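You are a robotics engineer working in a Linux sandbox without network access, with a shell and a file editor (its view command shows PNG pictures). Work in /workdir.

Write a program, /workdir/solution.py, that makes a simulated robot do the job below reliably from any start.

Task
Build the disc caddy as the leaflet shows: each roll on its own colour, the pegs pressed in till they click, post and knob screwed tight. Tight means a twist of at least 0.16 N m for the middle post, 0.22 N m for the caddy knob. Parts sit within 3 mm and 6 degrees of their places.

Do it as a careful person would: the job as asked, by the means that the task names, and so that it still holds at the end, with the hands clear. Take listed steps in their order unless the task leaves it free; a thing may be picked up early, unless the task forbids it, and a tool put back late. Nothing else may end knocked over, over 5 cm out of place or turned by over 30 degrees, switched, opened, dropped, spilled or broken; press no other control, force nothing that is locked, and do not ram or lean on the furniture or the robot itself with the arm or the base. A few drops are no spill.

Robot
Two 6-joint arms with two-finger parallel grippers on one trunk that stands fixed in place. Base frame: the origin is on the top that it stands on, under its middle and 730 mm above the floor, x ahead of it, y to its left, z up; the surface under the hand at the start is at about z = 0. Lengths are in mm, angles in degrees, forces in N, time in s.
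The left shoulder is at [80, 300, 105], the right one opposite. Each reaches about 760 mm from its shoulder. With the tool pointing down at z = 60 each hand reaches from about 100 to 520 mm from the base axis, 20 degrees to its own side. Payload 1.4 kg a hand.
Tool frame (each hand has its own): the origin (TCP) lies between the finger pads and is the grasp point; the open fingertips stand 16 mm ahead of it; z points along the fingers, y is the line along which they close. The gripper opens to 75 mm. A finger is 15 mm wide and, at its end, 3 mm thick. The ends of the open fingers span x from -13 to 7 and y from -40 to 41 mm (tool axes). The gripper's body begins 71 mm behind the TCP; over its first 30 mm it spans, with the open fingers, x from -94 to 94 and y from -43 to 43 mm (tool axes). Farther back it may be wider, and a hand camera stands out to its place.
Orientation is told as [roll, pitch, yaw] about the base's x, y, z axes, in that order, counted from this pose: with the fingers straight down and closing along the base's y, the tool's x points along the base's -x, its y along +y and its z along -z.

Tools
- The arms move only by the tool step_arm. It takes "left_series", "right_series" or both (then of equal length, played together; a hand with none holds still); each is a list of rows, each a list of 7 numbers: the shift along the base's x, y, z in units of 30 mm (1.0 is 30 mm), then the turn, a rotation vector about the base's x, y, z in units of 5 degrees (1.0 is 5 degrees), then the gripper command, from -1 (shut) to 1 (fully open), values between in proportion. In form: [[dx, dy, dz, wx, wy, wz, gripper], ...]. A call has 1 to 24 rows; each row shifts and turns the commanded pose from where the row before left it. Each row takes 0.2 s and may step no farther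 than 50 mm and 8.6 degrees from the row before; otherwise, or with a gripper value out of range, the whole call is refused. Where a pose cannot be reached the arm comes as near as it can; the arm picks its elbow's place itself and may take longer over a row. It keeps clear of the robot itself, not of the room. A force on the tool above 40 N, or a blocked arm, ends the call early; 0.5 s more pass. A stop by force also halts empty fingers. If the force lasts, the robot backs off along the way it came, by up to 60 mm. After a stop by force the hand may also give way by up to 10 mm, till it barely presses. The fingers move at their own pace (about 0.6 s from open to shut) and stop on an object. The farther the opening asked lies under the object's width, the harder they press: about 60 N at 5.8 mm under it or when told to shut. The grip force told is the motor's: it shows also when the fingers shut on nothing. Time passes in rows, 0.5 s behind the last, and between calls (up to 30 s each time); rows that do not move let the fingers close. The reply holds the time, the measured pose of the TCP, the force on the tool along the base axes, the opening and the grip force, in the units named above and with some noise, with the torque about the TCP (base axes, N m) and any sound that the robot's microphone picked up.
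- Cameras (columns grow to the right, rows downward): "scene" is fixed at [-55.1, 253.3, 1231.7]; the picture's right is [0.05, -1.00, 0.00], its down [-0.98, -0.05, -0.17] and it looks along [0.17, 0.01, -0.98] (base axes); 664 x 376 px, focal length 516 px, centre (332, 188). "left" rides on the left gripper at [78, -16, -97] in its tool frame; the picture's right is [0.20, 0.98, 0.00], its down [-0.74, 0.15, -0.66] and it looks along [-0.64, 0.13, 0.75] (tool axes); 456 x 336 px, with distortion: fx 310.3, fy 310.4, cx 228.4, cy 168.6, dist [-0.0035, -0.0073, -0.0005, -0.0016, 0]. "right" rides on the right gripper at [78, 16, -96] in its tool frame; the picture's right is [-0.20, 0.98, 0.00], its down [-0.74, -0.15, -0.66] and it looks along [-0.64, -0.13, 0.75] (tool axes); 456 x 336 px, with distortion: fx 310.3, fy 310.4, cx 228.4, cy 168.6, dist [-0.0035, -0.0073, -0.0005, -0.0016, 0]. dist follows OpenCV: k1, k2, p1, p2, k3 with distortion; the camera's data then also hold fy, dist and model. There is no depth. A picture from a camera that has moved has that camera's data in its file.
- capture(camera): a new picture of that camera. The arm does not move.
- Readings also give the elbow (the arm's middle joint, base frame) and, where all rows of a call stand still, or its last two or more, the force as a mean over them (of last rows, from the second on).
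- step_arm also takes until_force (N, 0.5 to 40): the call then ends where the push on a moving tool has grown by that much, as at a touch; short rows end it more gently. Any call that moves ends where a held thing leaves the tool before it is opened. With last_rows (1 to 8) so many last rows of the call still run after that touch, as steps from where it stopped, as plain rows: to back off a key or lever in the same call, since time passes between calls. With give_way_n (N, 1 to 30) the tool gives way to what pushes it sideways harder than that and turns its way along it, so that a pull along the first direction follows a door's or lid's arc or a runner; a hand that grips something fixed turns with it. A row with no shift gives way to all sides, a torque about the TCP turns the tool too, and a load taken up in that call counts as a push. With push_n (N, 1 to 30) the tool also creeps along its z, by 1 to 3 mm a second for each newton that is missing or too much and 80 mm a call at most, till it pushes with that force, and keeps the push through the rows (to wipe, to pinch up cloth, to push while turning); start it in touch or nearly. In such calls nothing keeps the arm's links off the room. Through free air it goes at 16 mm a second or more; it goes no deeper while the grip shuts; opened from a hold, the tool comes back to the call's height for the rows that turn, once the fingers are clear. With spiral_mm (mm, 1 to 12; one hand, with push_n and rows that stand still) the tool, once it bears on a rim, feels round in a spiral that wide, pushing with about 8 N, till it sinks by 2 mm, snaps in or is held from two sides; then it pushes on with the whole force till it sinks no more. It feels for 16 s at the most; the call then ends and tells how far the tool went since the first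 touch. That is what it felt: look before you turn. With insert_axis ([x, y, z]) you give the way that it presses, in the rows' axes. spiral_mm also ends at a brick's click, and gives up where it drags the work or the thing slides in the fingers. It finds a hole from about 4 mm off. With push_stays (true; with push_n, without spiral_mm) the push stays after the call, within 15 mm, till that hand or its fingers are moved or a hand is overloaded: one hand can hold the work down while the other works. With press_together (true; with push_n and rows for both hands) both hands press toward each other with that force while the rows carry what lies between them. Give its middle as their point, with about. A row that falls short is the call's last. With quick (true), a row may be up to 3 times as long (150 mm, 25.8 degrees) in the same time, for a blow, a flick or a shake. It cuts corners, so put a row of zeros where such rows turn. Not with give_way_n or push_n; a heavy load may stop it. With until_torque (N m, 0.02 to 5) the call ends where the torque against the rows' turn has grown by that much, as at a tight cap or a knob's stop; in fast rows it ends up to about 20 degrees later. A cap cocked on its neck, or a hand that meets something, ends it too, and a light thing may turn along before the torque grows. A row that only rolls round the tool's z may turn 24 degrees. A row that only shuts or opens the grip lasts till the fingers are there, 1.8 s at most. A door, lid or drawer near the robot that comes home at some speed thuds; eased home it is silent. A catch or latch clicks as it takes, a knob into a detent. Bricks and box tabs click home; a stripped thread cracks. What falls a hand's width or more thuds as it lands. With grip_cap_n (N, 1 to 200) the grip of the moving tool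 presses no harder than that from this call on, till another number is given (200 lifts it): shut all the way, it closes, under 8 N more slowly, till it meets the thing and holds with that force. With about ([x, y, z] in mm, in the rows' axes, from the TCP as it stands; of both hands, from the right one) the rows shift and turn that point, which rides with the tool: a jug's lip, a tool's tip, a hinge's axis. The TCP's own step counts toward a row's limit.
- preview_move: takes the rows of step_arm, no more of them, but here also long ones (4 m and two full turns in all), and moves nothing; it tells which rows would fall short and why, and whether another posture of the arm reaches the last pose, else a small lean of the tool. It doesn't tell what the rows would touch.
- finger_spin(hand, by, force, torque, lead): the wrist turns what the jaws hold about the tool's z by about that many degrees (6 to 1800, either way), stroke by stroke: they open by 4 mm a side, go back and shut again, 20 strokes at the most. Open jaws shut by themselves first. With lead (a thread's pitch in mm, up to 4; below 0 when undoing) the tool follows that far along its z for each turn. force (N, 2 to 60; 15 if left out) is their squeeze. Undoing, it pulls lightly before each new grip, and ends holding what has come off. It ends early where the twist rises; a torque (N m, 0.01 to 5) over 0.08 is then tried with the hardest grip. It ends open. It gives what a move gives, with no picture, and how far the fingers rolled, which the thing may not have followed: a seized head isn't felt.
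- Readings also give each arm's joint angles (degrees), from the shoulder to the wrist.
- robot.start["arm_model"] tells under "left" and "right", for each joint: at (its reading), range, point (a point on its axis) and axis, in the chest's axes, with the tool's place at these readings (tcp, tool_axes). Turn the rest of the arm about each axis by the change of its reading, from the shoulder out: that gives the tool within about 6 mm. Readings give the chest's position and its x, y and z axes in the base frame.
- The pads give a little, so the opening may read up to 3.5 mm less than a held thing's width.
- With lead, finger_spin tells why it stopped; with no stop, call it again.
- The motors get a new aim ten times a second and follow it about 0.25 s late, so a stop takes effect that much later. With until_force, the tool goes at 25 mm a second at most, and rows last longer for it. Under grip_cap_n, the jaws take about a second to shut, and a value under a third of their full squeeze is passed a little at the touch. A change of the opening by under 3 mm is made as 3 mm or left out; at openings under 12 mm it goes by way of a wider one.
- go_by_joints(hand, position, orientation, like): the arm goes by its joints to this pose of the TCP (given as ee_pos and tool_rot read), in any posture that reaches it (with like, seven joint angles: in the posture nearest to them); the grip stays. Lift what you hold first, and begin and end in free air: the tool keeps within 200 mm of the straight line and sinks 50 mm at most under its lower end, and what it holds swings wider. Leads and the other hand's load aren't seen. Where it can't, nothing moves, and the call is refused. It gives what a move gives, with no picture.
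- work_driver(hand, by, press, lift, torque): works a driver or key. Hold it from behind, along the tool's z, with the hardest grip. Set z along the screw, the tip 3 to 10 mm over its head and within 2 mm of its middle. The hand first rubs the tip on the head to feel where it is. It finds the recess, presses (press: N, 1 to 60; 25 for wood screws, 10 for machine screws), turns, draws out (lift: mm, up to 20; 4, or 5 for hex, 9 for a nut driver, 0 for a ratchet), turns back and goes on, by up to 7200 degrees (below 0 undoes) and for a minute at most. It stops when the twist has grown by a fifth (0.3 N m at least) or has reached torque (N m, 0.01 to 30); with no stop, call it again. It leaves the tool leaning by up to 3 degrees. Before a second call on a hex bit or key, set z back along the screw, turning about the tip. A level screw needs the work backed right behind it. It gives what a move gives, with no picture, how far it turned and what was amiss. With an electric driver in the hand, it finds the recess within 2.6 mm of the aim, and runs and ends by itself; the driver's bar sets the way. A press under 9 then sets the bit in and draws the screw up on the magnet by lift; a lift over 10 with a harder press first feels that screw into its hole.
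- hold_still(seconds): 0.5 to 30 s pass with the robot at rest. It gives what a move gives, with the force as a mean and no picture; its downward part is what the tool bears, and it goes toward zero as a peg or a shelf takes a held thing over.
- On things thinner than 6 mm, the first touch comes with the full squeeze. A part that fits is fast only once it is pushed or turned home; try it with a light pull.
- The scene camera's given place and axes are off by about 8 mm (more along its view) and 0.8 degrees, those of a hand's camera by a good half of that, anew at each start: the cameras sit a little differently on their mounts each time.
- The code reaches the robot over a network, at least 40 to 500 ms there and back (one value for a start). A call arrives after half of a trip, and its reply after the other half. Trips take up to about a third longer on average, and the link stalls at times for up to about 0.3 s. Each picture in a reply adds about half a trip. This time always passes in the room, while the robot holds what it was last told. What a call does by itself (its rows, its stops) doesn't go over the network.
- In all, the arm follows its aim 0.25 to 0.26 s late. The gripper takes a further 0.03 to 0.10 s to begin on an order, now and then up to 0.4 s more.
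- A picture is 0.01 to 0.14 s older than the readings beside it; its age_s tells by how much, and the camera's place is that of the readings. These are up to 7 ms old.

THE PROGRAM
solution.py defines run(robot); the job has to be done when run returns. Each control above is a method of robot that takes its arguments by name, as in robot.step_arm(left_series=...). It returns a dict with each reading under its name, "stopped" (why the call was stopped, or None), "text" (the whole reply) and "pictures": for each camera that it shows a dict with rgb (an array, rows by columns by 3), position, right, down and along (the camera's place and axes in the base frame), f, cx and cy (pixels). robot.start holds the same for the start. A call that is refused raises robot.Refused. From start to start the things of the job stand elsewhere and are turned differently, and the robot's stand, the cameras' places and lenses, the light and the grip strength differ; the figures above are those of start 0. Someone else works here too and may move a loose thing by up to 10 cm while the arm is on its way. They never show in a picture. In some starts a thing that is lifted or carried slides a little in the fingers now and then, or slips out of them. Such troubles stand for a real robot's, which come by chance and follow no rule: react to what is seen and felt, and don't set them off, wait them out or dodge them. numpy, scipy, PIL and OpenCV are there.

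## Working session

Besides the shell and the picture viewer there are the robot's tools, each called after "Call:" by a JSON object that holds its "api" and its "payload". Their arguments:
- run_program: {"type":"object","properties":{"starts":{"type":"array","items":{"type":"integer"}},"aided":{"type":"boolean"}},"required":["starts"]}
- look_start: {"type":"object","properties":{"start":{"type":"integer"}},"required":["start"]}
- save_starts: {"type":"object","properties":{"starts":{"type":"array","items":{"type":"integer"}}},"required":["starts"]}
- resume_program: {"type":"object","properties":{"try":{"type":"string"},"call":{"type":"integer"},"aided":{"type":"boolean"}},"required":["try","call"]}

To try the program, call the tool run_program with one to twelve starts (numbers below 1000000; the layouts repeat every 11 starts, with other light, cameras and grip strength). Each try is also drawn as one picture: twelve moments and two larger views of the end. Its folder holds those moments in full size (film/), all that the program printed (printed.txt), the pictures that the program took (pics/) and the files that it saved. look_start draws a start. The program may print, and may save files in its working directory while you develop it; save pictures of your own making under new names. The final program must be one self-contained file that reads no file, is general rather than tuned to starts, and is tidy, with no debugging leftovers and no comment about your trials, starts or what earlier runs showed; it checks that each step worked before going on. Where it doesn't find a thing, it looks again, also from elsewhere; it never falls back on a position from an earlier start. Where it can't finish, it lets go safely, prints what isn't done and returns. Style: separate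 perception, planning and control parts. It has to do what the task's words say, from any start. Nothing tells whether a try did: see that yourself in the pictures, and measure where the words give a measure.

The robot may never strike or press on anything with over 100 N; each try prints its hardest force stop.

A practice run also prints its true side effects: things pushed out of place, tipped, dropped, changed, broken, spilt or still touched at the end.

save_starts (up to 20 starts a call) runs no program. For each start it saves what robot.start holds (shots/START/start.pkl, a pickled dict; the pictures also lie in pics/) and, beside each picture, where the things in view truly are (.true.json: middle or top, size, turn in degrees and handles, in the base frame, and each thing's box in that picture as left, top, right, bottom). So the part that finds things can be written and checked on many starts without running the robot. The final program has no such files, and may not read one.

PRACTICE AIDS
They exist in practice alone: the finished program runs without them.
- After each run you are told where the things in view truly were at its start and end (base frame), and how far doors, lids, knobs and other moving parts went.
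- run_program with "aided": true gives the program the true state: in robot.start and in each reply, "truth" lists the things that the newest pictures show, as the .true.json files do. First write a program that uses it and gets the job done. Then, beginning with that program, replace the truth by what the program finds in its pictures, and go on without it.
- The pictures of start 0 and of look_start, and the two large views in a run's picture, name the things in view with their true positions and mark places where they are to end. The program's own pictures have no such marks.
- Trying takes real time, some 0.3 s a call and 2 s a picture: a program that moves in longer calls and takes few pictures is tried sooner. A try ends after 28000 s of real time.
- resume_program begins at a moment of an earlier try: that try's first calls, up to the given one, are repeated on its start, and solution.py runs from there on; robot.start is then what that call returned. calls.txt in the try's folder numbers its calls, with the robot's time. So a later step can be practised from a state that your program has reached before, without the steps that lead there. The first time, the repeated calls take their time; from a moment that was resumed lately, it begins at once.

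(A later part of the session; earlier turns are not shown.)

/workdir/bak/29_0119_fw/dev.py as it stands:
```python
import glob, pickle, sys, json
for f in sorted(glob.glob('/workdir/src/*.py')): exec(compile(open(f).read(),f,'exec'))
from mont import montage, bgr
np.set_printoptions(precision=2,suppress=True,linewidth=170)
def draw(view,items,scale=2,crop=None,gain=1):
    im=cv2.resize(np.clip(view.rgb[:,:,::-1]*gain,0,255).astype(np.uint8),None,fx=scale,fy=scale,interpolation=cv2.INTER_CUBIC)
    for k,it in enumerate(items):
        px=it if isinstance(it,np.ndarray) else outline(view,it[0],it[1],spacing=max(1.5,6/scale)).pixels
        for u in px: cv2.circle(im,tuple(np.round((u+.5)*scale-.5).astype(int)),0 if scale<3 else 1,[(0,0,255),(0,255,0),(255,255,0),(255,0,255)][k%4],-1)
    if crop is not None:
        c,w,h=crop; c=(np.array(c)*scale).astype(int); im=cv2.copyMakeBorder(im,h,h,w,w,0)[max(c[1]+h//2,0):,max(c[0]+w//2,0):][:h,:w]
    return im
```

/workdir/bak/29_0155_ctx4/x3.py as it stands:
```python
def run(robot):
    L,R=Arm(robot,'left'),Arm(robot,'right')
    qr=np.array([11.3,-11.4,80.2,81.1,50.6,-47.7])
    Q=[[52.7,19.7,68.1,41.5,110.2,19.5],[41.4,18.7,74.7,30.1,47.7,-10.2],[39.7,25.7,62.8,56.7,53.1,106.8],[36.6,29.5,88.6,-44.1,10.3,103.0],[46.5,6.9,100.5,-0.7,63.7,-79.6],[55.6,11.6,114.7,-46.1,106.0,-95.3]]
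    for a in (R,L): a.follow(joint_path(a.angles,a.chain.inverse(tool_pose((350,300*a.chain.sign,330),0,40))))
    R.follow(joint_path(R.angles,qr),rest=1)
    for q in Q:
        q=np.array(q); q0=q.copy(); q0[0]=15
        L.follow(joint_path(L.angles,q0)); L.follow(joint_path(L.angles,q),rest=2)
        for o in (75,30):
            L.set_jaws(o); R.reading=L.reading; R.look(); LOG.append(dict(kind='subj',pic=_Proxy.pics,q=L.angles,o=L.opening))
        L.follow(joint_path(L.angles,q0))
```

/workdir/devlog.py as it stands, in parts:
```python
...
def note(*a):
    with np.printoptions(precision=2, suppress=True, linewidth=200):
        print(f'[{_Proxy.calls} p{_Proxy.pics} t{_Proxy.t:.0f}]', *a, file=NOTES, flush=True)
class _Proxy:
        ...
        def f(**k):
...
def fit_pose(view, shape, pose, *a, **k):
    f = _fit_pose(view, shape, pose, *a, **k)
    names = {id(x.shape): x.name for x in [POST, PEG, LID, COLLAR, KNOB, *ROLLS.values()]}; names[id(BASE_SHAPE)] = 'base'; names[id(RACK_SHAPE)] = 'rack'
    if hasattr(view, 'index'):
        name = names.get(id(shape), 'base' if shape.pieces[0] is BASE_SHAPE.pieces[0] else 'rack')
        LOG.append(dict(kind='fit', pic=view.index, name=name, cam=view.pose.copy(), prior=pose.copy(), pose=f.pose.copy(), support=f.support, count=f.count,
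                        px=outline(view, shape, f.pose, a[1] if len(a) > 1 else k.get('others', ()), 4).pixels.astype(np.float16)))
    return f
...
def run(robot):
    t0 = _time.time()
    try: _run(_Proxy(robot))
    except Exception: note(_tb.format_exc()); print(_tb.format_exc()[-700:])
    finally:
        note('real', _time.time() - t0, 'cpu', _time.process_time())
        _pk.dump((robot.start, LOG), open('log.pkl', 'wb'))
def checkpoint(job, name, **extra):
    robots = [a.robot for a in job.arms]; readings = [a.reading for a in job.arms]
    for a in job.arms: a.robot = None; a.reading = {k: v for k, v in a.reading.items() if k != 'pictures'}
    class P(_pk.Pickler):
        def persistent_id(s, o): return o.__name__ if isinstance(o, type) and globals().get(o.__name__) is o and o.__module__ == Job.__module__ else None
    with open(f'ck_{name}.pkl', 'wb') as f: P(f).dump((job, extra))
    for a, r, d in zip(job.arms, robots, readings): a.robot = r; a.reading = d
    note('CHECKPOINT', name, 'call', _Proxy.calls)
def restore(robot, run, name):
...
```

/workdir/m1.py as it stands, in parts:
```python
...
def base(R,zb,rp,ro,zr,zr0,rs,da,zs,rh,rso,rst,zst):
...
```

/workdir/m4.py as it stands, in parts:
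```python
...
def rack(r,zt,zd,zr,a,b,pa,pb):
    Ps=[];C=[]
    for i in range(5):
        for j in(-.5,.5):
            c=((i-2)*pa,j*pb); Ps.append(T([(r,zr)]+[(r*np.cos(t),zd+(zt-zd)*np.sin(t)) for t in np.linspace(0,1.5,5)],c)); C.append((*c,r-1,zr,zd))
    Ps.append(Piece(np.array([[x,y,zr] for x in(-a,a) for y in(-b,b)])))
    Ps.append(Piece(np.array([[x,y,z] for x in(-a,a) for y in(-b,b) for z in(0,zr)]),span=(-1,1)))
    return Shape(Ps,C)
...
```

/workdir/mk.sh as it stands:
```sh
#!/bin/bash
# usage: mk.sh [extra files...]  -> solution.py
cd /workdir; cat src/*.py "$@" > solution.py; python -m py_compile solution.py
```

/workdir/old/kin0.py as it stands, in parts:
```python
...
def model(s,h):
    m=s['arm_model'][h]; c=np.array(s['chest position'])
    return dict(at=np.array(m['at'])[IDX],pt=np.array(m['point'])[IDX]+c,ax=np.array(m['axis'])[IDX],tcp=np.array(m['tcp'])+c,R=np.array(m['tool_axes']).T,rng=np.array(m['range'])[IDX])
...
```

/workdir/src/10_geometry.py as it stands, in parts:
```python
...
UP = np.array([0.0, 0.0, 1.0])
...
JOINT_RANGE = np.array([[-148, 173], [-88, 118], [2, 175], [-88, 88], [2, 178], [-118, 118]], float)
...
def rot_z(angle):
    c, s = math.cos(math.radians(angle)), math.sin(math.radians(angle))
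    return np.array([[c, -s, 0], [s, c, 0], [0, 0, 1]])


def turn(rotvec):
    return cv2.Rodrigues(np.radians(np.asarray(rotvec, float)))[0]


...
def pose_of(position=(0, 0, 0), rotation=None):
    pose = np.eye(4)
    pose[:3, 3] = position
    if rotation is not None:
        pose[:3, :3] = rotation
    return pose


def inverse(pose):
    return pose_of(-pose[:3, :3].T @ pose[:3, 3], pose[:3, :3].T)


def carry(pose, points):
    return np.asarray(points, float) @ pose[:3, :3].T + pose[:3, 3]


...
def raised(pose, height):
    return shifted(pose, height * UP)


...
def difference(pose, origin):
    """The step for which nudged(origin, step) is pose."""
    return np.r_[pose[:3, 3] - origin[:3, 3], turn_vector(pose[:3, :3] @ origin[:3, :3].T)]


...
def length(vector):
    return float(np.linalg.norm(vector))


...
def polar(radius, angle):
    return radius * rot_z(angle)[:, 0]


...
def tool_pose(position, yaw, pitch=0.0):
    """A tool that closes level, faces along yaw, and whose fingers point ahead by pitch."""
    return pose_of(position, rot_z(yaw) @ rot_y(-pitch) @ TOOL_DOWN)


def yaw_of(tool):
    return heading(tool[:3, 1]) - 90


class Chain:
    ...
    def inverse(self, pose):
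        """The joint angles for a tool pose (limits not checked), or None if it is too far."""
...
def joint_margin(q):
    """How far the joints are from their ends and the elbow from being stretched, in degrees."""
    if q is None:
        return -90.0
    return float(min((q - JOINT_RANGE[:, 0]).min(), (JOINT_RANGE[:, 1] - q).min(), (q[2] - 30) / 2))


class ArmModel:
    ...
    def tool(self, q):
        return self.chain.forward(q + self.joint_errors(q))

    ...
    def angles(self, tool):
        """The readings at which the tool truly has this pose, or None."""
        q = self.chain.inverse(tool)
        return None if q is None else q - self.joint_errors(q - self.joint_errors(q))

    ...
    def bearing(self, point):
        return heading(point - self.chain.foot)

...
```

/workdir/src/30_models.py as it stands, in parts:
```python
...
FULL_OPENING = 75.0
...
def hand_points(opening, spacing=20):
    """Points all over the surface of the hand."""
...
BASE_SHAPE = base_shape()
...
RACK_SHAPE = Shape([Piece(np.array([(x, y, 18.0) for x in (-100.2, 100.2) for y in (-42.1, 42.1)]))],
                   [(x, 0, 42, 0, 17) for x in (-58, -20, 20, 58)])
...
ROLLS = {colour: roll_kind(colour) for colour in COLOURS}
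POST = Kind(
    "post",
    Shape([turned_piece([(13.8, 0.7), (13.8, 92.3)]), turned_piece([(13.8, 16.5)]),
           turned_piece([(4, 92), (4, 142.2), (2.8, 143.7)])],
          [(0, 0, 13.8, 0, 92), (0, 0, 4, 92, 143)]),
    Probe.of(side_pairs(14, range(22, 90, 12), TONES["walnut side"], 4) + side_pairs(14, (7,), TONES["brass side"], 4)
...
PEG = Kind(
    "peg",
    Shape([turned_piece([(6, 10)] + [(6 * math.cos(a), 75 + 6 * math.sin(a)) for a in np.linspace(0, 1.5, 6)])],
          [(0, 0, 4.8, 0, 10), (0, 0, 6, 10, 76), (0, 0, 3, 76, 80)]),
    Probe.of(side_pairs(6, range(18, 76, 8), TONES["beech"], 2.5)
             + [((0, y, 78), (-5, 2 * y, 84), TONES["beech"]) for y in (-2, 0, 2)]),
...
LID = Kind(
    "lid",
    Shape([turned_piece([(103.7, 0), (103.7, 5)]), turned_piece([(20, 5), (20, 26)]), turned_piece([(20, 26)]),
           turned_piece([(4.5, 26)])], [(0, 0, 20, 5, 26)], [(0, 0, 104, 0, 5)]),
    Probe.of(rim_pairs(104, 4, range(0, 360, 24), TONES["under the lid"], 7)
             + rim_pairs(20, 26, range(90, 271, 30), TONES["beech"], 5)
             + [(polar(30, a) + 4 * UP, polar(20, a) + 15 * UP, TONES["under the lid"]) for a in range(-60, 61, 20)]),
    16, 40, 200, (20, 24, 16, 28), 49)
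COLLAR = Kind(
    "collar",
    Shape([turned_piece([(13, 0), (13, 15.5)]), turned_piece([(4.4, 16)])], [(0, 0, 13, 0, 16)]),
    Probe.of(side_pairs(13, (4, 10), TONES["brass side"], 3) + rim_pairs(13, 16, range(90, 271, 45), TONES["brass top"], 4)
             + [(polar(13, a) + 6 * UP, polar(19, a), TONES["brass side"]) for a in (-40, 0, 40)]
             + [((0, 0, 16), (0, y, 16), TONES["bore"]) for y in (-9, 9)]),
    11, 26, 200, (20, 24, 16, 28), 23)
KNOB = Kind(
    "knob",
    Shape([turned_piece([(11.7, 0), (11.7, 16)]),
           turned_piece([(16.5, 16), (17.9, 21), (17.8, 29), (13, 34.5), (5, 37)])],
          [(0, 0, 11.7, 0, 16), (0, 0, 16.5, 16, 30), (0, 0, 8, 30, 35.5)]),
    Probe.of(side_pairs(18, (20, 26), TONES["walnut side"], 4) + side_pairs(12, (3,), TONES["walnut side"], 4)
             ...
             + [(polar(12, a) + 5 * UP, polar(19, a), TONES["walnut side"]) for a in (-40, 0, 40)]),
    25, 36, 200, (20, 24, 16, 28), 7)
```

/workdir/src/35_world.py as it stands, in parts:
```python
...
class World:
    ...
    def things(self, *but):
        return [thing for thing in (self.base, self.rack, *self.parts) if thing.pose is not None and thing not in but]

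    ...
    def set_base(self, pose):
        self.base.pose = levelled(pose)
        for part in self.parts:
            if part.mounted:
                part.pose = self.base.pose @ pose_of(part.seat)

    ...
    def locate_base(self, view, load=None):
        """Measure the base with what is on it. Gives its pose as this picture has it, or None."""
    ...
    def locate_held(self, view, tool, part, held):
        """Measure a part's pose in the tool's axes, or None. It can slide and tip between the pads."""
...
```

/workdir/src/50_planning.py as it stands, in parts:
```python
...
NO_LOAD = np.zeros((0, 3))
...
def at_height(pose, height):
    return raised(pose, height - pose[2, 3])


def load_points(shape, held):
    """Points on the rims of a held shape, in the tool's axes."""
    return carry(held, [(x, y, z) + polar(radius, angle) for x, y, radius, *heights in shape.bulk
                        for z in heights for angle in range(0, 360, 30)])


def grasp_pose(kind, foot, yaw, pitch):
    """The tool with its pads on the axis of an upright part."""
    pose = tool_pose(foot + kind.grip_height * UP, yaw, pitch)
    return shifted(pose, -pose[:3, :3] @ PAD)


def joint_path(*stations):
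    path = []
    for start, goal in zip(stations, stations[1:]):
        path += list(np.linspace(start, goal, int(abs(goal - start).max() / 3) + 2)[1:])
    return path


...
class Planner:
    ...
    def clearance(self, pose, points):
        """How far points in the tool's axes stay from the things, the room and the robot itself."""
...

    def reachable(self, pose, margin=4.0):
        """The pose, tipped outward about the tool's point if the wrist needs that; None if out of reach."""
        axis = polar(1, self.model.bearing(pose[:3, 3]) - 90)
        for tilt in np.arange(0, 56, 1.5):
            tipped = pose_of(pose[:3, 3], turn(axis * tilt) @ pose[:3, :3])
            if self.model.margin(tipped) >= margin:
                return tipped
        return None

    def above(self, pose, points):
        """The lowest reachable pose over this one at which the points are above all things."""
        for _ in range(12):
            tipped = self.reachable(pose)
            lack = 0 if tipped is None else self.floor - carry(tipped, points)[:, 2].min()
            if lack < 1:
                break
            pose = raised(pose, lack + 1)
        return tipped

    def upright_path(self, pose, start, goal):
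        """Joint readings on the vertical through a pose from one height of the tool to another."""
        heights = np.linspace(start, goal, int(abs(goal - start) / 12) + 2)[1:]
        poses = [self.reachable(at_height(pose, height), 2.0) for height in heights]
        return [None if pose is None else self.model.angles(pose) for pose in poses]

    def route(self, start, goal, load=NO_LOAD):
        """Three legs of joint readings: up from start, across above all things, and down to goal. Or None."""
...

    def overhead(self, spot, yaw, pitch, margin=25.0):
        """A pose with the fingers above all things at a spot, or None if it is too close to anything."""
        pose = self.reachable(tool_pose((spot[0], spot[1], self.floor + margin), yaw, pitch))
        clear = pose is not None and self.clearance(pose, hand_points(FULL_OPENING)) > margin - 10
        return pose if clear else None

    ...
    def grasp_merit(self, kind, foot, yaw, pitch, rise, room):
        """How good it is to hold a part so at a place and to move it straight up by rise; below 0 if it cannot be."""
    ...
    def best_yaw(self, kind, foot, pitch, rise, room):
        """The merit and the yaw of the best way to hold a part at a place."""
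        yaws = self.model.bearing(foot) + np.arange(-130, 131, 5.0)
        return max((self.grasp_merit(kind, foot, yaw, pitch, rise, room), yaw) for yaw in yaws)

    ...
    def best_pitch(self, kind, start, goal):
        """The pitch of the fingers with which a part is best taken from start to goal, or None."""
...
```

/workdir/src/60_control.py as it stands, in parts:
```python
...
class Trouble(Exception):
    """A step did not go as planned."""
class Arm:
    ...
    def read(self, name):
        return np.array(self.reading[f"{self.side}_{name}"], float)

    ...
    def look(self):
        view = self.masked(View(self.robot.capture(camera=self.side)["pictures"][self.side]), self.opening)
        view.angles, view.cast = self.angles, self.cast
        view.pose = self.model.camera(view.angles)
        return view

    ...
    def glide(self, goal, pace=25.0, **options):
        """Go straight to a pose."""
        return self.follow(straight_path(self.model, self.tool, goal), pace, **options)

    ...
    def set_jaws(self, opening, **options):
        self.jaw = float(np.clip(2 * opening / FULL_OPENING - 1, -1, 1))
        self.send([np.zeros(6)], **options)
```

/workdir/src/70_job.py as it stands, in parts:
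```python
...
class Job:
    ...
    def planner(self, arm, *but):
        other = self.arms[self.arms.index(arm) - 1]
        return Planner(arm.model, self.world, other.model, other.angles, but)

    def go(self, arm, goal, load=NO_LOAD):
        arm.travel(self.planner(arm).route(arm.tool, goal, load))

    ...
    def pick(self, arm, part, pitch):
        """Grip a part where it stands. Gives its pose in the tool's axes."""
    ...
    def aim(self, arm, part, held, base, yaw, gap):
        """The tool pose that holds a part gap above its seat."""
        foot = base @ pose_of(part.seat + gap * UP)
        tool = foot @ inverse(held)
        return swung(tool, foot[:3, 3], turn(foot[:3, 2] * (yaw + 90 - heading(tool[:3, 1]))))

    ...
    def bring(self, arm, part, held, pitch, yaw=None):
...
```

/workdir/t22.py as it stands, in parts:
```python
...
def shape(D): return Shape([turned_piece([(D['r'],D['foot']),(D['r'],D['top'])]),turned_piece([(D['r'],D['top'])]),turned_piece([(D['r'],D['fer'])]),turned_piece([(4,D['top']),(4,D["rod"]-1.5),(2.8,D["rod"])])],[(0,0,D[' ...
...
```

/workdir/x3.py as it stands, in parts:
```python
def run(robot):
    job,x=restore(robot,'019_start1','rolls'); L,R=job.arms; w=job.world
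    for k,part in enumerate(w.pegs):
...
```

Call:
{"api": "resume_program", "payload": {"try": "019_start1", "call": 314}}

```text
start 1: the program ran to its end; ended at 662 s after 114 calls; force stops 0; side effects: caddy peg is still touched; picture: runs/021_start1/film.png
truly, at the start (base frame, mm): caddy base middle [271.0, 271.0, 18.0], turned -95.0 degrees; disc roll middle [274.0, -3.0, 24.0], turned 86.0 degrees; disc roll middle [100.0, 146.0, 24.0], turned 88.0 degrees; disc roll middle [259.0, 116.0, 24.0], turned 91.0 degrees; disc roll middle [122.0, 42.0, 24.0], turned 100.0 degrees; disc roll middle [364.0, 59.0, 24.0], turned 64.0 degrees; caddy lid middle [434.0, 539.0, 13.0], turned 82.0 degrees; brass collar middle [376.0, -11.0, 8.0], turned 64.0 degrees; guide peg middle [171.0, 600.0, 48.0], turned 96.0 degrees; guide peg middle [175.0, 561.0, 48.0], turned 96.0 degrees; guide peg middle [179.0, 521.0, 48.0], turned 96.0 degrees; guide peg middle [183.0, 481.0, 48.0], turned 96.0 degrees; guide peg middle [187.0, 441.0, 48.0], turned 96.0 degrees; guide peg middle [219.0, 605.0, 48.0], turned 96.0 degrees; guide peg middle [223.0, 565.0, 48.0], turned 96.0 degrees; guide peg middle [227.0, 526.0, 48.0], turned 96.0 degrees
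truly, at the end (base frame, mm): caddy base middle [270.0, 271.0, 18.0], turned -95.0 degrees; disc roll middle [212.0, 276.0, 46.0], turned 7.0 degrees; disc roll middle [247.0, 218.0, 46.0], turned 49.0 degrees; disc roll middle [314.0, 233.0, 46.0], turned 129.0 degrees; disc roll middle [320.0, 301.0, 46.0], turned 166.0 degrees; disc roll middle [257.0, 327.0, 46.0], turned -129.0 degrees; caddy lid middle [434.0, 539.0, 13.0], turned 82.0 degrees; brass collar middle [376.0, -11.0, 8.0], turned 64.0 degrees; guide peg middle [175.0, 561.0, 48.0], turned 96.0 degrees; guide peg middle [179.0, 521.0, 48.0], turned 96.0 degrees; guide peg middle [226.0, 348.0, 65.0], turned 19.0 degrees; guide peg middle [329.0, 335.0, 64.0], turned 5.0 degrees; guide peg middle [219.0, 605.0, 48.0], turned 96.0 degrees; guide peg middle [223.0, 565.0, 48.0], turned 96.0 degrees; guide peg middle [227.0, 526.0, 65.0], turned 96.0 degrees; guide peg middle [274.0, 359.0, 64.0], turned 4.0 degrees
el.bearing(seat))
                  ~~~~~~~~~^^^^^^^^^^^^^^^^^^^
  File "solution.py", line 1444, in bring
    self.go(arm, planner.reachable(self.aim(arm, part, held, self.world.base.pose, yaw, kind.entry + 45)),
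    ~~~~~~~^^^^^^^^^^^^^^^^^^^^^^^^^^^^^^^^^^^^^^^^^^^^^^^^^^^^^^^^^^^^^^^^^^^^^^^^^^^^^^^^^^^^^^^^^^^^^^^
            load_points(part.shape, held))
            ^^^^^^^^^^^^^^^^^^^^^^^^^^^^^^
  File "solution.py", line 1354, in go
    arm.travel(self.planner(arm).route(arm.tool, goal, load))
    ~~~~~~~~~~^^^^^^^^^^^^^^^^^^^^^^^^^^^^^^^^^^^^^^^^^^^^^^^
  File "solution.py", line 1326, in travel
    raise Trouble("no clear way to a pose")
<run_path>.Trouble: no clear way to a pose
```

```bash
cd /workdir && grep -E "!|spiral|seated|pitch [0-9]|Trouble|Error|real|CHECK" runs/021_start1/notes.txt | sed 's/the commanded pose is now the measured one//; s/the left tool went since the//' | cut -c1-190
```

```text
[23 p5 t522] pitch 0 twist -10.0
[24 p5 t527]   ! step_arm [' first touch: [-1.7, -0.3, -4.9]', 'heard: snap', 'stopped in row 6 (left hand): it sank and bears again, or is held from two sides; ']
[24 p5 t527] spiral [ 1.47 -1.67 -2.82] [-1.3 -0.1  0.5] 10.7
[26 p6 t528] seated [-0.03  0.01  1.4  -0.52  0.05 -0.  ] 0.8490566037735849
[51 p11 t564] pitch 0 twist 0.0
[52 p11 t570]   ! step_arm [' first touch: [-0.8, 0.1, -6.1]', 'heard: snap', 'stopped in row 6 (left hand): it sank and bears again, or is held from two sides; ']
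[52 p11 t570] spiral [ 1.3  -0.06 -2.57] [ 0.7 -0.6  0.2] 10.7
[54 p12 t570] seated [-0.04 -0.1  -2.93 -0.28 -0.42  0.  ] 0.9285714285714286
[75 p17 t602] pitch 0 twist -10.0
[76 p17 t607]   ! step_arm [' first touch: [-0.9, -0.4, -5.8]', 'heard: snap', 'stopped in row 6 (left hand): it sank and bears again, or is held from two sides; ']
[76 p17 t607] spiral [ 1.64  0.52 -2.09] [-2.3 -1.1 -0.6] 10.7
[78 p18 t608] seated [ 0.01  0.16 -1.61  0.08 -0.34  0.  ] 0.9056603773584906
[98 p23 t638] pitch 0 twist 0.0
[99 p23 t643]   ! step_arm [' first touch: [-0.3, 0.0, -5.3]', 'heard: snap', 'stopped in row 6 (left hand): it sank and bears again, or is held from two sides; ']
[99 p23 t643] spiral [ 0.56  0.14 -2.62] [-2.9 -0.7 -0.6] 10.7
[101 p24 t644] seated [-0.06  0.29 -1.8  -0.2  -0.68  0.01] 0.9016393442622951
    raise Trouble("no clear way to a pose")
<run_path>.Trouble: no clear way to a pose
[114 p27 t662] real 165.90924072265625 cpu 18.112250043
```

```bash
cd /workdir && python - <<'E'
p='src/50_planning.py'; s=open(p).read()
a=s.index("    def reachable"); b=s.index("    def above")
s=s[:a]+'''    def reachable(self, pose, margin=4.0):
        """The pose, tipped outward and untwisted about the tool's point as the wrist needs; None if out of reach."""
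        axis = polar(1, self.model.bearing(pose[:3, 3]) - 90)
        for tilt in np.arange(0, 56, 1.5):
            tipped = pose_of(pose[:3, 3], turn(axis * tilt) @ pose[:3, :3])
            q = self.model.angles(tipped)
            excess = 0 if q is None else abs(q[5]) - JOINT_RANGE[5, 1] + margin
            if excess > 0:
                tipped = tipped @ pose_of(rotation=rot_z(math.copysign(1.3 * excess + 0.5, q[5] * self.model.chain.sign)))
                q = self.model.angles(tipped)
            if joint_margin(q) >= margin:
                return tipped
        return None

'''+s[b:]
open(p,'w').write(s)
E
cat > t30.py <<'E'
exec(open('/workdir/dev.py').read())
st=pickle.load(open('shots/1/start.pkl','rb'))
class Rb: start=st
job=Job(Rb); L,R=job.arms
for A in (L,R):
  pl=job.planner(A)
  for tw in (-130,-118,118,130):
    for z in (80,250):
        p=np.array([240,300*A.chain.sign,z]); T=pl.reachable(tool_pose(p,tw)); print(A.side,tw,z,None if T is None else (A.model.angles(T).round(),round(yaw_of(T))))
E
python t30.py
```

```text
left -130 80 (array([  13.,  -25.,  134.,   71.,   90., -112.]), -125)
left -130 250 (array([  26.,  -44.,  112.,   83.,  103., -107.]), -135)
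left -118 80 (array([  14.,  -24.,  134.,   70.,   90., -104.]), -118)
left -118 250 (array([ 26., -41., 110.,  84., 103., -95.]), -122)
left 118 80 (array([-14., -24., 134.,  70.,  90., 104.]), -242)
left 118 250 (array([-26., -41., 110.,  84.,  77.,  95.]), -238)
left 130 80 (array([-13., -25., 134.,  71.,  90., 112.]), -235)
left 130 250 (array([-26., -44., 112.,  83.,  77., 107.]), -225)
right -130 80 (array([-13., -25., 134.,  71.,  90., 112.]), -125)
right -130 250 (array([-26., -44., 112.,  83.,  77., 107.]), -135)
right -118 80 (array([-14., -24., 134.,  70.,  90., 104.]), -118)
right -118 250 (array([-26., -41., 110.,  84.,  77.,  95.]), -122)
right 118 80 (array([  14.,  -24.,  134.,   70.,   90., -104.]), -242)
right 118 250 (array([ 26., -41., 110.,  84., 103., -95.]), -238)
right 130 80 (array([  13.,  -25.,  134.,   71.,   90., -112.]), -235)
right 130 250 (array([  26.,  -44.,  112.,   83.,  103., -107.]), -225)
```

Call:
{"api": "resume_program", "payload": {"try": "019_start1", "call": 314}}

```text
start 1: the program ran to its end; ended at 658 s after 111 calls; force stops 0; side effects: caddy peg is still touched; picture: runs/022_start1/film.png
truly, at the start (base frame, mm): caddy base middle [271.0, 271.0, 18.0], turned -95.0 degrees; disc roll middle [274.0, -3.0, 24.0], turned 86.0 degrees; disc roll middle [100.0, 146.0, 24.0], turned 88.0 degrees; disc roll middle [259.0, 116.0, 24.0], turned 91.0 degrees; disc roll middle [122.0, 42.0, 24.0], turned 100.0 degrees; disc roll middle [364.0, 59.0, 24.0], turned 64.0 degrees; caddy lid middle [434.0, 539.0, 13.0], turned 82.0 degrees; brass collar middle [376.0, -11.0, 8.0], turned 64.0 degrees; guide peg middle [171.0, 600.0, 48.0], turned 96.0 degrees; guide peg middle [175.0, 561.0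, 48.0], turned 96.0 degrees; guide peg middle [179.0, 521.0, 48.0], turned 96.0 degrees; guide peg middle [183.0, 481.0, 48.0], turned 96.0 degrees; guide peg middle [187.0, 441.0, 48.0], turned 96.0 degrees; guide peg middle [219.0, 605.0, 48.0], turned 96.0 degrees; guide peg middle [223.0, 565.0, 48.0], turned 96.0 degrees; guide peg middle [227.0, 526.0, 48.0], turned 96.0 degrees
truly, at the end (base frame, mm): caddy base middle [270.0, 271.0, 18.0], turned -95.0 degrees; disc roll middle [212.0, 276.0, 46.0], turned 7.0 degrees; disc roll middle [247.0, 218.0, 46.0], turned 49.0 degrees; disc roll middle [314.0, 233.0, 46.0], turned 129.0 degrees; disc roll middle [320.0, 301.0, 46.0], turned 166.0 degrees; disc roll middle [257.0, 327.0, 46.0], turned -129.0 degrees; caddy lid middle [434.0, 539.0, 13.0], turned 82.0 degrees; brass collar middle [376.0, -11.0, 8.0], turned 64.0 degrees; guide peg middle [175.0, 560.0, 48.0], turned 96.0 degrees; guide peg middle [179.0, 521.0, 48.0], turned 96.0 degrees; guide peg middle [226.0, 347.0, 65.0], turned 18.0 degrees; guide peg middle [330.0, 336.0, 64.0], turned 6.0 degrees; guide peg middle [219.0, 605.0, 48.0], turned 96.0 degrees; guide peg middle [223.0, 565.0, 48.0], turned 96.0 degrees; guide peg middle [226.0, 525.0, 63.0], turned 96.0 degrees; guide peg middle [274.0, 359.0, 64.0], turned 4.0 degrees
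el.bearing(seat))
                  ~~~~~~~~~^^^^^^^^^^^^^^^^^^^
  File "solution.py", line 1444, in bring
    self.go(arm, planner.reachable(self.aim(arm, part, held, self.world.base.pose, yaw, kind.entry + 45)),
    ~~~~~~~^^^^^^^^^^^^^^^^^^^^^^^^^^^^^^^^^^^^^^^^^^^^^^^^^^^^^^^^^^^^^^^^^^^^^^^^^^^^^^^^^^^^^^^^^^^^^^^
            load_points(part.shape, held))
            ^^^^^^^^^^^^^^^^^^^^^^^^^^^^^^
  File "solution.py", line 1354, in go
    arm.travel(self.planner(arm).route(arm.tool, goal, load))
    ~~~~~~~~~~^^^^^^^^^^^^^^^^^^^^^^^^^^^^^^^^^^^^^^^^^^^^^^^
  File "solution.py", line 1326, in travel
    raise Trouble("no clear way to a pose")
<run_path>.Trouble: no clear way to a pose
```

```bash
cd /workdir && sed -i "s/print(_tb.format_exc()\[-700:\])/print(_tb.format_exc()[-120:])/" devlog.py && ./mk.sh x3.py devlog.py
```

```text
(no output)
```

Call:
{"api": "resume_program", "payload": {"try": "019_start1", "call": 314}}

```text
start 1: the program ran to its end; ended at 673 s after 113 calls; force stops 0; side effects: caddy peg is still touched; picture: runs/023_start1/film.png
truly, at the start (base frame, mm): caddy base middle [271.0, 271.0, 18.0], turned -95.0 degrees; disc roll middle [274.0, -3.0, 24.0], turned 86.0 degrees; disc roll middle [100.0, 146.0, 24.0], turned 88.0 degrees; disc roll middle [259.0, 116.0, 24.0], turned 91.0 degrees; disc roll middle [122.0, 42.0, 24.0], turned 100.0 degrees; disc roll middle [364.0, 59.0, 24.0], turned 64.0 degrees; caddy lid middle [434.0, 539.0, 13.0], turned 82.0 degrees; brass collar middle [376.0, -11.0, 8.0], turned 64.0 degrees; guide peg middle [171.0, 600.0, 48.0], turned 96.0 degrees; guide peg middle [175.0, 561.0, 48.0], turned 96.0 degrees; guide peg middle [179.0, 521.0, 48.0], turned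 96.0 degrees; guide peg middle [183.0, 481.0, 48.0], turned 96.0 degrees; guide peg middle [187.0, 441.0, 48.0], turned 96.0 degrees; guide peg middle [219.0, 605.0, 48.0], turned 96.0 degrees; guide peg middle [223.0, 565.0, 48.0], turned 96.0 degrees; guide peg middle [227.0, 526.0, 48.0], turned 96.0 degrees
truly, at the end (base frame, mm): caddy base middle [270.0, 271.0, 18.0], turned -95.0 degrees; disc roll middle [212.0, 276.0, 46.0], turned 7.0 degrees; disc roll middle [247.0, 218.0, 46.0], turned 49.0 degrees; disc roll middle [314.0, 232.0, 46.0], turned 129.0 degrees; disc roll middle [320.0, 301.0, 46.0], turned 166.0 degrees; disc roll middle [257.0, 327.0, 46.0], turned -129.0 degrees; caddy lid middle [434.0, 539.0, 13.0], turned 82.0 degrees; brass collar middle [376.0, -11.0, 8.0], turned 64.0 degrees; guide peg middle [175.0, 560.0, 48.0], turned 96.0 degrees; guide peg middle [179.0, 521.0, 48.0], turned 96.0 degrees; guide peg middle [226.0, 348.0, 64.0], turned 18.0 degrees; guide peg middle [330.0, 336.0, 64.0], turned 4.0 degrees; guide peg middle [219.0, 605.0, 48.0], turned 96.0 degrees; guide peg middle [223.0, 565.0, 48.0], turned 96.0 degrees; guide peg middle [226.0, 526.0, 63.0], turned 96.0 degrees; guide peg middle [274.0, 359.0, 64.0], turned 4.0 degrees
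lution.py", line 1331, in travel
    raise Trouble("no clear way to a pose")
<run_path>.Trouble: no clear way to a pose
```

```bash
cd /workdir && grep -E "!|merits|pitch [0-9]|Trouble|Error|real|CHECK" runs/023_start1/notes.txt | sed 's/the commanded pose is now the measured one//; s/the left tool went since the//; s/stopped in row 6 (left hand)://' | cut -c1-150 | tail -22
```

```text
[0 p0 t0] pitch merits peg [32.96 31.94 32.38 32.72]
[21 p6 t520] pitch 0 twist -10.0
[22 p6 t525]   ! step_arm [' first touch: [-1.7, 0.3, -4.6]', 'heard: snap', ' it sank and bears again, or is held from two sides; ']
[24 p7 t526] pitch merits peg [33.37 32.4  32.41 32.41]
[51 p12 t563] pitch 0 twist 0.0
[52 p12 t579]   ! step_arm [' first touch: [-0.3, 0.2, -5.9]', 'heard: snap', ' it sank and bears again, or is held from two sides; ']
[54 p13 t580] pitch merits peg [33.03 31.9  31.28 31.52]
[76 p18 t613] pitch 0 twist -10.0
[77 p18 t618]   ! step_arm [' first touch: [-0.8, -0.2, -5.8]', 'heard: snap', ' it sank and bears again, or is held from two sides; ']
[79 p19 t619] pitch merits peg [33.37 33.98 34.47 35.12]
[98 p24 t650] pitch 0 twist 0.0
[99 p24 t655]   ! step_arm [' first touch: [0.0, 0.4, -4.7]', 'heard: snap', ' it sank and bears again, or is held from two sides; ']
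[101 p25 t656] pitch merits peg [32.5  32.91 34.3  35.  ]
    raise Trouble("no clear way to a pose")
<run_path>.Trouble: no clear way to a pose
[113 p28 t673] real 180.99632120132446 cpu 18.904365279
```

```bash
cd /workdir && cat >> dev.py <<'E'
def load_ck(run,name,n=None):
    class U(pickle.Unpickler):
        def persistent_load(s,n): return globals()[n]
    job,extra=U(open(f'/workdir/runs/{run}/ck_{name}.pkl','rb')).load()
    kinds={k.name:k for k in [POST,PEG,LID,COLLAR,KNOB,*ROLLS.values()]}
    for p in job.world.parts: p.kind=kinds[p.kind.name]; p.shape=p.kind.shape
    job.world.base.shape=BASE_SHAPE; job.world.rack.shape=RACK_SHAPE
    return job,extra
E
python - <<'E'
s=open('/workdir/devlog.py').read()
s=s.replace("    except Exception: note(_tb.format_exc()); print(_tb.format_exc()[-120:])\n","""    except Exception:
        note(_tb.format_exc()); print(_tb.format_exc()[-120:])
        import gc
        for o in gc.get_objects():
            if type(o) is Job: checkpoint(o, 'crash'); break
""")
open('/workdir/devlog.py','w').write(s)
E
cat > t30.py <<'E'
exec(open('/workdir/dev.py').read())
job,_=load_ck('019_start1','rolls'); L,R=job.arms; w=job.world
for p in w.pegs[:4]: p.mounted=True
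w.set_base(w.base.pose)
part=w.pegs[4]; pl=job.planner(L,part); seat=carry(w.base.pose,part.seat)
m,y=pl.best_yaw(PEG,part.position,0,15,16); T=grasp_pose(PEG,part.position,y,0); held=inverse(T)@part.pose; print(y-L.model.bearing(part.position))
m,y=pl.best_yaw(PEG,seat,0,15,8); print(seat,y-L.model.bearing(seat)); part.pose=None; pl=job.planner(L)
G=pl.reachable(job.aim(L,part,held,w.base.pose,y,55)); pts=np.vstack([hand_points(75),load_points(PEG.shape,held)])
for P in (T,G):
    A=pl.above(P,pts); print(A[:3,3],L.model.angles(A),pl.clearance(A,pts),pl.clearance(P,pts))
print(pl.route(raised(T,15),G,load_points(PEG.shape,held)) is None)
E
python t30.py
```

```text
39.99999999999999
[192.62 304.15  24.9 ] 35.0
[230.18 530.26 253.  ] [-59.94  -2.74  78.52  83.58  86.99  36.09] 25.0 -9.0
[191.82 303.56 252.9 ] [-29.82 -46.39 107.14  83.34  70.92  15.46] 25.0 10.782020696790012
False
```

```bash
cd /workdir && grep -E "opening|locate|^\[.*rack" runs/023_start1/notes.txt | tail -4; cat >> t30.py <<'E'
s,LOG=pickle.load(open('runs/023_start1/log.pkl','rb')); L.reading=[e for e in LOG if e['kind']=='step_arm'][-1]['r']
T=L.tool; print(T[:3,3],L.angles)
for P in (T,G):
    A=pl.above(P,pts); print(A[:3,3],L.model.angles(A),pl.clearance(A,pts),pl.clearance(P,pts))
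for y2 in np.arange(-130,131,10):
    b=L.model.bearing(seat); G=pl.reachable(job.aim(L,part,held,w.base.pose,b+y2,55)); A=pl.above(G,pts)
    print(y2,round(pl.grasp_merit(PEG,seat,b+y2,0,15,8),1),round(pl.clearance(A,pts),1),pl.route(T,G,load_points(PEG.shape,held)) is not None)
E
python t30.py | tail -30
```

```text
[105 p26 t664] rack [-0.96 -1.05  1.55  0.54  0.38  0.18] 0.92 251
[108 p27 t667] locate peg [ 0.06 -1.86 -0.18] 0.91 51 0.53
[110 p28 t670] locate peg [-0.18  0.73 -0.59] 0.8 61 0.48
[112 p28 t672] opening 10.7 50.4 held [-1.83 -0.71 70.75] [-1.5  -0.88 70.85]
39.99999999999999
[192.62 304.15  24.9 ] 35.0
[230.18 530.26 253.  ] [-59.94  -2.74  78.52  83.58  86.99  36.09] 25.0 -9.0
[191.82 303.56 252.9 ] [-29.82 -46.39 107.14  83.34  70.92  15.46] 25.0 10.782020696790012
False
[229.02 526.77  92.32] [-58.53  11.46  99.71  70.8   89.29  36.45]
[229.02 526.77 253.07] [-60.    -4.14  80.02  82.8   86.59  35.9 ] 25.0 0.41572543987206156
[191.82 303.56 252.9 ] [-29.82 -46.39 107.14  83.34  70.92  15.46] 25.0 10.782020696790012Traceback (most recent call last):
  File "/workdir/t30.py", line 17, in <module>
    b=L.model.bearing(seat); G=pl.reachable(job.aim(L,part,held,w.base.pose,b+y2,55)); A=pl.above(G,pts)
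                                                                                         ~~~~~~~~^^^^^^^
  File "/workdir/src/50_planning.py", line 88, in above
    tipped = self.reachable(pose)
  File "/workdir/src/50_planning.py", line 73, in reachable
    axis = polar(1, self.model.bearing(pose[:3, 3]) - 90)
                                       ~~~~^^^^^^^
TypeError: 'NoneType' object is not subscriptable
```

```bash
cd /workdir && sed -i 's/b+y2,55)); A=pl.above(G,pts)/b+y2,55))\n    if G is None: continue\n    A=pl.above(G,pts)\n    if A is None: print(y2,"no above",round(pl.grasp_merit(PEG,seat,b+y2,0,15,8),1)); continue/' t30.py && python t30.py | tail -26
```

```text
[191.82 303.56 252.9 ] [-29.82 -46.39 107.14  83.34  70.92  15.46] 25.0 10.782020696790012
-120 no above 24.2
-110 no above 25.6
-100 no above 27.0
-90 no above 28.3
-80 no above 29.9
-70 no above 31.8
-60 no above 26.6
-50 no above -1.0
-40 -1.0 25.0 True
-30 -1.0 25.0 True
-20 -1.0 25.0 True
-10 -1.0 25.0 True
0 -1.0 25.0 True
10 -1.0 25.0 True
20 -1.0 25.0 True
30 26.7 25.0 True
40 32.0 25.0 True
50 no above 31.7
60 no above 31.4
70 no above 30.6
80 no above 28.1
90 no above 26.9
100 no above 25.7
110 no above 24.4
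120 no above 23.3
```

```bash
cd /workdir && python - <<'E'
p='src/50_planning.py'; s=open(p).read()
a=s.index("    def upright_path"); b=s.index("    def overhead")
s=s[:a]+'''    def gate(self, pose, points):
        """The pose over this one that is above all things, or else the highest that needs little tipping."""
        options = itertools.chain([self.above(pose, points)],
                                  (self.reachable(raised(pose, height)) for height in range(150, 0, -15)))
        return next((option for option in options
                     if option is not None and length(difference(option, pose)[3:]) < 33), pose)

    def upright_path(self, pose, start, goal):
        """Joint readings on the vertical through a pose from one height of the tool to another."""
        heights = np.linspace(start, goal, int(abs(goal - start) / 12) + 2)[1:]
        poses = [self.reachable(at_height(pose, height), 2.0) for height in heights]
        return [None if pose is None else self.model.angles(pose) for pose in poses]

    def crossing(self, first, last, points):
        """A short path of joint readings between two high poses that keeps well clear, else the clearest, or None."""
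        ground, model = self.model.chain.foot * [1, 1, 0], self.model
        stations = [model.angles(first), model.angles(last)]

        @functools.cache
        def room(one, other):
            path = joint_path(stations[one], stations[other])[::2]
            return min(self.clearance(model.tool(q), points) for q in path)

        if room(0, 1) > 12:
            return joint_path(*stations)
        vias = [self.above(tool_pose(ground + polar(reach, bearing) + self.floor * UP, bearing), points)
                for bearing in range(-90, 91, 20) for reach in (210, 290)]
        stations += [model.angles(via) for via in vias if via is not None]
        chains = [(0, *stops, 1) for count in range(3) for stops in itertools.permutations(range(2, len(stations)), count)]
        chains.sort(key=lambda chain: sum(length((stations[i] - stations[k]) * [2, 1, 1, 0.5, 0.5, 0.3]) + 10
                                          for i, k in zip(chain, chain[1:])))
        for wanted in (12, 6, 1):
            for chain in chains:
                if all(room(*edge) > wanted for edge in zip(chain, chain[1:])):
                    return joint_path(*(stations[k] for k in chain))
        return None

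    def route(self, start, goal, load=NO_LOAD):
        """Three legs of joint readings: up from start, across above the things, and down to goal. Or None."""
        points = np.vstack([hand_points(FULL_OPENING, 12), load])
        first, last = self.gate(start, points), self.gate(goal, points)
        across = self.crossing(first, last, points)
        if across is None:
            return None
        return (self.upright_path(start, start[2, 3], first[2, 3]) if first[2, 3] > start[2, 3] + 1 else [], across,
                self.upright_path(goal, last[2, 3], goal[2, 3]) if last[2, 3] > goal[2, 3] + 1 else [])

'''+s[b:]
s=s.replace('''    """Points on the rims of a held shape, in the tool's axes."""
    return carry(held, [(x, y, z) + polar(radius, angle) for x, y, radius, *heights in shape.bulk
                        for z in heights for angle in range(0, 360, 30)])''','''    """Points round a held shape, in the tool's axes."""
    return carry(held, [(x, y, z) + polar(radius, angle) for x, y, radius, *heights in shape.bulk
                        for z in heights for angle in np.arange(0, 360, min(45, 600 / radius))])''')
open(p,'w').write(s)
E
sed -i 's/^    if A is None: print.*$/    import time; t=time.time(); r=pl.route(T,G,load_points(PEG.shape,held)); g=pl.gate(G,pts); print(y2,g[2,3].round(),L.model.angles(g).round(),None if r is None else (len(r[1]),round(min(pl.clearance(L.model.tool(q),pts) for q in r[1]+r[2]))),round(time.time()-t,2)); continue/' t30.py; python t30.py | tail -25
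```

```text
-120 152.0 [ 36. -52. 132.  84. 103. -84.] (40, 9) 0.22
-110 167.0 [ 44. -53. 130.  84. 110. -67.] (35, 12) 0.22
-100 167.0 [ 33. -47. 127.  84. 102. -66.] (35, 12) 0.21
-90 182.0 [ 35. -48. 124.  84. 106. -55.] (32, 11) 0.2
-80 197.0 [ 38. -48. 121.  84. 109. -44.] (33, 11) 0.19
-70 212.0 [ 39. -48. 118.  84. 113. -34.] (34, 11) 0.19
-60 227.0 [ 41. -49. 115.  84. 116. -24.] (34, 11) 0.16
-50 227.0 [ 29. -46. 112.  84. 107. -24.] (30, 11) 0.15
-40 242.0 [ 26. -46. 109.  84. 107. -17.] (29, 11) 0.14
-30 242.0 [ 18. -44. 108.  83. 102. -13.] (26, 11) 0.14
-20 253.0 [ 12. -44. 105.  84.  98.  -8.] (25, 11) 0.08
-10 253.0 [  5. -44. 105.  83.  94.  -3.] (22, 11) 0.08
0 242.0 [ -2. -43. 106.  83.  89.   2.] (20, 11) 0.12
10 242.0 [ -8. -43. 106.  83.  86.   7.] (18, 11) 0.12
20 242.0 [-14. -43. 106.  84.  82.  12.] (16, 11) 0.12
30 242.0 [-22. -44. 108.  83.  77.  16.] (14, 11) 0.13
40 242.0 [-30. -46. 109.  84.  72.  20.] (14, 11) 0.13
50 227.0 [-32. -46. 112.  84.  72.  27.] (14, 11) 0.15
60 227.0 [-45. -49. 115.  84.  63.  27.] (15, 11) 0.15
70 212.0 [-43. -48. 118.  84.  66.  37.] (15, 11) 0.16
80 197.0 [-41. -48. 121.  84.  70.  47.] (15, 11) 0.17
90 182.0 [-39. -48. 124.  84.  73.  58.] (15, 11) 0.18
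100 167.0 [-36. -47. 127.  84.  77.  69.] (16, 12) 0.19
110 167.0 [-47. -53. 130.  84.  69.  70.] (17, 12) 0.2
120 152.0 [-39. -52. 132.  84.  76.  87.] (67, 9) 1.2
```

```bash
cd /workdir && ./mk.sh x3.py devlog.py
```

```text
(no output)
```

Call:
{"api": "resume_program", "payload": {"try": "019_start1", "call": 314}}

```text
start 1: the program ran to its end; ended at 882 s after 240 calls; force stops 0; side effects: none; picture: runs/024_start1/film.png
truly, at the start (base frame, mm): caddy base middle [271.0, 271.0, 18.0], turned -95.0 degrees; disc roll middle [274.0, -3.0, 24.0], turned 86.0 degrees; disc roll middle [100.0, 146.0, 24.0], turned 88.0 degrees; disc roll middle [259.0, 116.0, 24.0], turned 91.0 degrees; disc roll middle [122.0, 42.0, 24.0], turned 100.0 degrees; disc roll middle [364.0, 59.0, 24.0], turned 64.0 degrees; caddy lid middle [434.0, 539.0, 13.0], turned 82.0 degrees; brass collar middle [376.0, -11.0, 8.0], turned 64.0 degrees; guide peg middle [171.0, 600.0, 48.0], turned 96.0 degrees; guide peg middle [175.0, 561.0, 48.0], turned 96.0 degrees; guide peg middle [179.0, 521.0, 48.0], turned 96.0 degrees; guide peg middle [183.0, 481.0, 48.0], turned 96.0 degrees; guide peg middle [187.0, 441.0, 48.0], turned 96.0 degrees; guide peg middle [219.0, 605.0, 48.0], turned 96.0 degrees; guide peg middle [223.0, 565.0, 48.0], turned 96.0 degrees; guide peg middle [227.0, 526.0, 48.0], turned 96.0 degrees
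truly, at the end (base frame, mm): caddy base middle [270.0, 271.0, 18.0], turned -95.0 degrees; disc roll middle [212.0, 276.0, 46.0], turned 7.0 degrees; disc roll middle [247.0, 218.0, 46.0], turned 49.0 degrees; disc roll middle [314.0, 233.0, 46.0], turned 129.0 degrees; disc roll middle [320.0, 301.0, 46.0], turned 166.0 degrees; disc roll middle [257.0, 327.0, 46.0], turned -129.0 degrees; caddy lid middle [434.0, 539.0, 13.0], turned 82.0 degrees; brass collar middle [376.0, -11.0, 8.0], turned 64.0 degrees; guide peg middle [349.0, 234.0, 65.0], turned 28.0 degrees; guide peg middle [258.0, 184.0, 65.0], turned -31.0 degrees; guide peg middle [183.0, 254.0, 64.0], turned -54.0 degrees; guide peg middle [330.0, 336.0, 64.0], turned 4.0 degrees; guide peg middle [319.0, 197.0, 64.0], turned 10.0 degrees; guide peg middle [214.0, 203.0, 65.0], turned 11.0 degrees; guide peg middle [188.0, 302.0, 64.0], turned -58.0 degrees; guide peg middle [355.0, 294.0, 65.0], turned 73.0 degrees
```

```bash
cd /workdir && grep -E "!|pitch [0-9]|Trouble|Error|real|CHECK" runs/024_start1/notes.txt | sed 's/the commanded pose is now the measured one//; s/the left tool went since the//; s/stopped in row 6 (left hand)://' | cut -c1-150 | tail -16
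```

```text
[86 p23 t640] pitch 0 twist 0.0
[87 p23 t650]   ! step_arm [' first touch: [-1.2, -0.4, -11.0]', 'heard: snap', ' it sank and bears again, or is held from two sides; ']
[111 p29 t684] pitch 0 twist -65.0
[112 p29 t688]   ! step_arm [' first touch: [-0.4, 0.5, -7.6]', 'heard: snap', ' it sank and bears again, or is held from two sides; ']
[135 p36 t723] pitch 0 twist -35.0
[136 p36 t727]   ! step_arm [' first touch: [-0.8, -0.1, -6.3]', 'heard: snap', ' it sank and bears again, or is held from two sides; ']
[160 p42 t761] pitch 0 twist 40.0
[161 p42 t765]   ! step_arm [' first touch: [-0.6, 0.3, -6.0]', 'heard: snap', ' it sank and bears again, or is held from two sides; ']
[183 p48 t797] pitch 0 twist 0.0
[184 p48 t802]   ! step_arm [' first touch: [-0.5, 0.1, -7.6]', 'heard: snap', ' it sank and bears again, or is held from two sides; ']
[207 p54 t833] pitch 0 twist 0.0
[208 p54 t839]   ! step_arm [' first touch: [-0.6, 0.4, -4.7]', 'heard: snap', ' it sank and bears again, or is held from two sides; ']
[235 p60 t873] pitch 0 twist 15.0
[236 p60 t878]   ! step_arm [' first touch: [-1.9, 0.6, -4.4]', 'heard: snap', ' it sank and bears again, or is held from two sides; ']
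[240 p61 t882] CHECKPOINT pegs call 240
[240 p61 t882] real 417.8492555618286 cpu 33.420628129
```

```bash
cd /workdir && sed -i 's/16, 40, 200, (20, 24, 16, 28), 49)/16, 40, 200, (20, 24, 16, 28), 52)/; s/11, 26, 200, (20, 24, 16, 28), 23)/11, 26, 200, (20, 24, 16, 28), 26)/; s/25, 36, 200, (20, 24, 16, 28), 7)/25, 36, 200, (20, 24, 16, 28), 10)/' src/30_models.py && cat > x3.py <<'E'
def run(robot):
    job,x=restore(robot,'024_start1','pegs'); L,R=job.arms; w=job.world
    for part in (w.lid,w.collar):
        note('=====',part.kind.name)
        seat=carry(w.base.pose,part.seat)
        pitch=job.planner(L,part).best_pitch(part.kind,part.position,seat)
        held=job.pick(L,part,pitch)
        held,base,yaw=job.bring(L,part,held,pitch); note('pitch',pitch,'twist',yaw-L.model.bearing(seat))
        checkpoint(job,'over_'+part.kind.name,held=held,base=base,yaw=yaw)
        def st(tag):
            p=(inverse(base@pose_of(part.seat))@L.tool@held)[:3,3]; note(tag,p,L.read('ft_force'),L.opening); return p[2]
        e=part.kind.entry
        for gap in [e-3,e-7,*range(e-16,3,-10),2,-2,-4]:
            L.glide(job.aim(L,part,held,base,yaw,gap),8,rest=1)
            if st(f'down {gap}')>gap+7: raise Trouble('blocked')
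        v=L.look(); w.locate_held(v,L.tool,part,held)
        L.glide(raised(L.tool,1.5)); L.set_jaws(part.kind.grip_width+8); st('open')
        v=L.look(); b=w.locate_base(v); f=fit_pose(v,part.shape,b@pose_of(part.seat),[.5,.5,4,.3,.3,.01],w.things(part)); note('seated',difference(inverse(b)@f.pose,pose_of(part.seat)),f.support)
        part.mounted=True; w.set_base(w.base.pose)
    job.go(L,job.planner(L).above(L.tool,hand_points(75)))
    checkpoint(job,'collar')
E
./mk.sh x3.py devlog.py
```

```text
(no output)
```

Call:
{"api": "resume_program", "payload": {"try": "024_start1", "call": 554}}

```text
start 1: the program ran to its end; ended at 957 s after 61 calls; force stops 0; side effects: none; picture: runs/025_start1/film.png
truly, at the start (base frame, mm): caddy base middle [271.0, 271.0, 18.0], turned -95.0 degrees; disc roll middle [274.0, -3.0, 24.0], turned 86.0 degrees; disc roll middle [100.0, 146.0, 24.0], turned 88.0 degrees; disc roll middle [259.0, 116.0, 24.0], turned 91.0 degrees; disc roll middle [122.0, 42.0, 24.0], turned 100.0 degrees; disc roll middle [364.0, 59.0, 24.0], turned 64.0 degrees; caddy lid middle [434.0, 539.0, 13.0], turned 82.0 degrees; brass collar middle [376.0, -11.0, 8.0], turned 64.0 degrees; guide peg middle [171.0, 600.0, 48.0], turned 96.0 degrees; guide peg middle [175.0, 561.0, 48.0], turned 96.0 degrees; guide peg middle [179.0, 521.0, 48.0], turned 96.0 degrees; guide peg middle [183.0, 481.0, 48.0], turned 96.0 degrees; guide peg middle [187.0, 441.0, 48.0], turned 96.0 degrees; guide peg middle [219.0, 605.0, 48.0], turned 96.0 degrees; guide peg middle [223.0, 565.0, 48.0], turned 96.0 degrees; guide peg middle [227.0, 526.0, 48.0], turned 96.0 degrees
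truly, at the end (base frame, mm): caddy base middle [270.0, 271.0, 18.0], turned -95.0 degrees; disc roll middle [212.0, 276.0, 46.0], turned 7.0 degrees; disc roll middle [247.0, 218.0, 46.0], turned 49.0 degrees; disc roll middle [314.0, 233.0, 46.0], turned 129.0 degrees; disc roll middle [320.0, 301.0, 46.0], turned 166.0 degrees; disc roll middle [257.0, 327.0, 46.0], turned -129.0 degrees; caddy lid middle [270.0, 271.0, 127.0], turned 42.0 degrees; brass collar middle [270.0, 271.0, 148.0], turned 103.0 degrees; guide peg middle [349.0, 234.0, 65.0], turned 27.0 degrees; guide peg middle [259.0, 184.0, 65.0], turned -31.0 degrees; guide peg middle [183.0, 254.0, 64.0], turned -54.0 degrees; guide peg middle [227.0, 348.0, 64.0], turned 14.0 degrees; guide peg middle [330.0, 336.0, 64.0], turned 4.0 degrees; guide peg middle [319.0, 197.0, 64.0], turned 10.0 degrees; guide peg middle [214.0, 202.0, 65.0], turned 11.0 degrees; guide peg middle [274.0, 359.0, 64.0], turned 4.0 degrees
```

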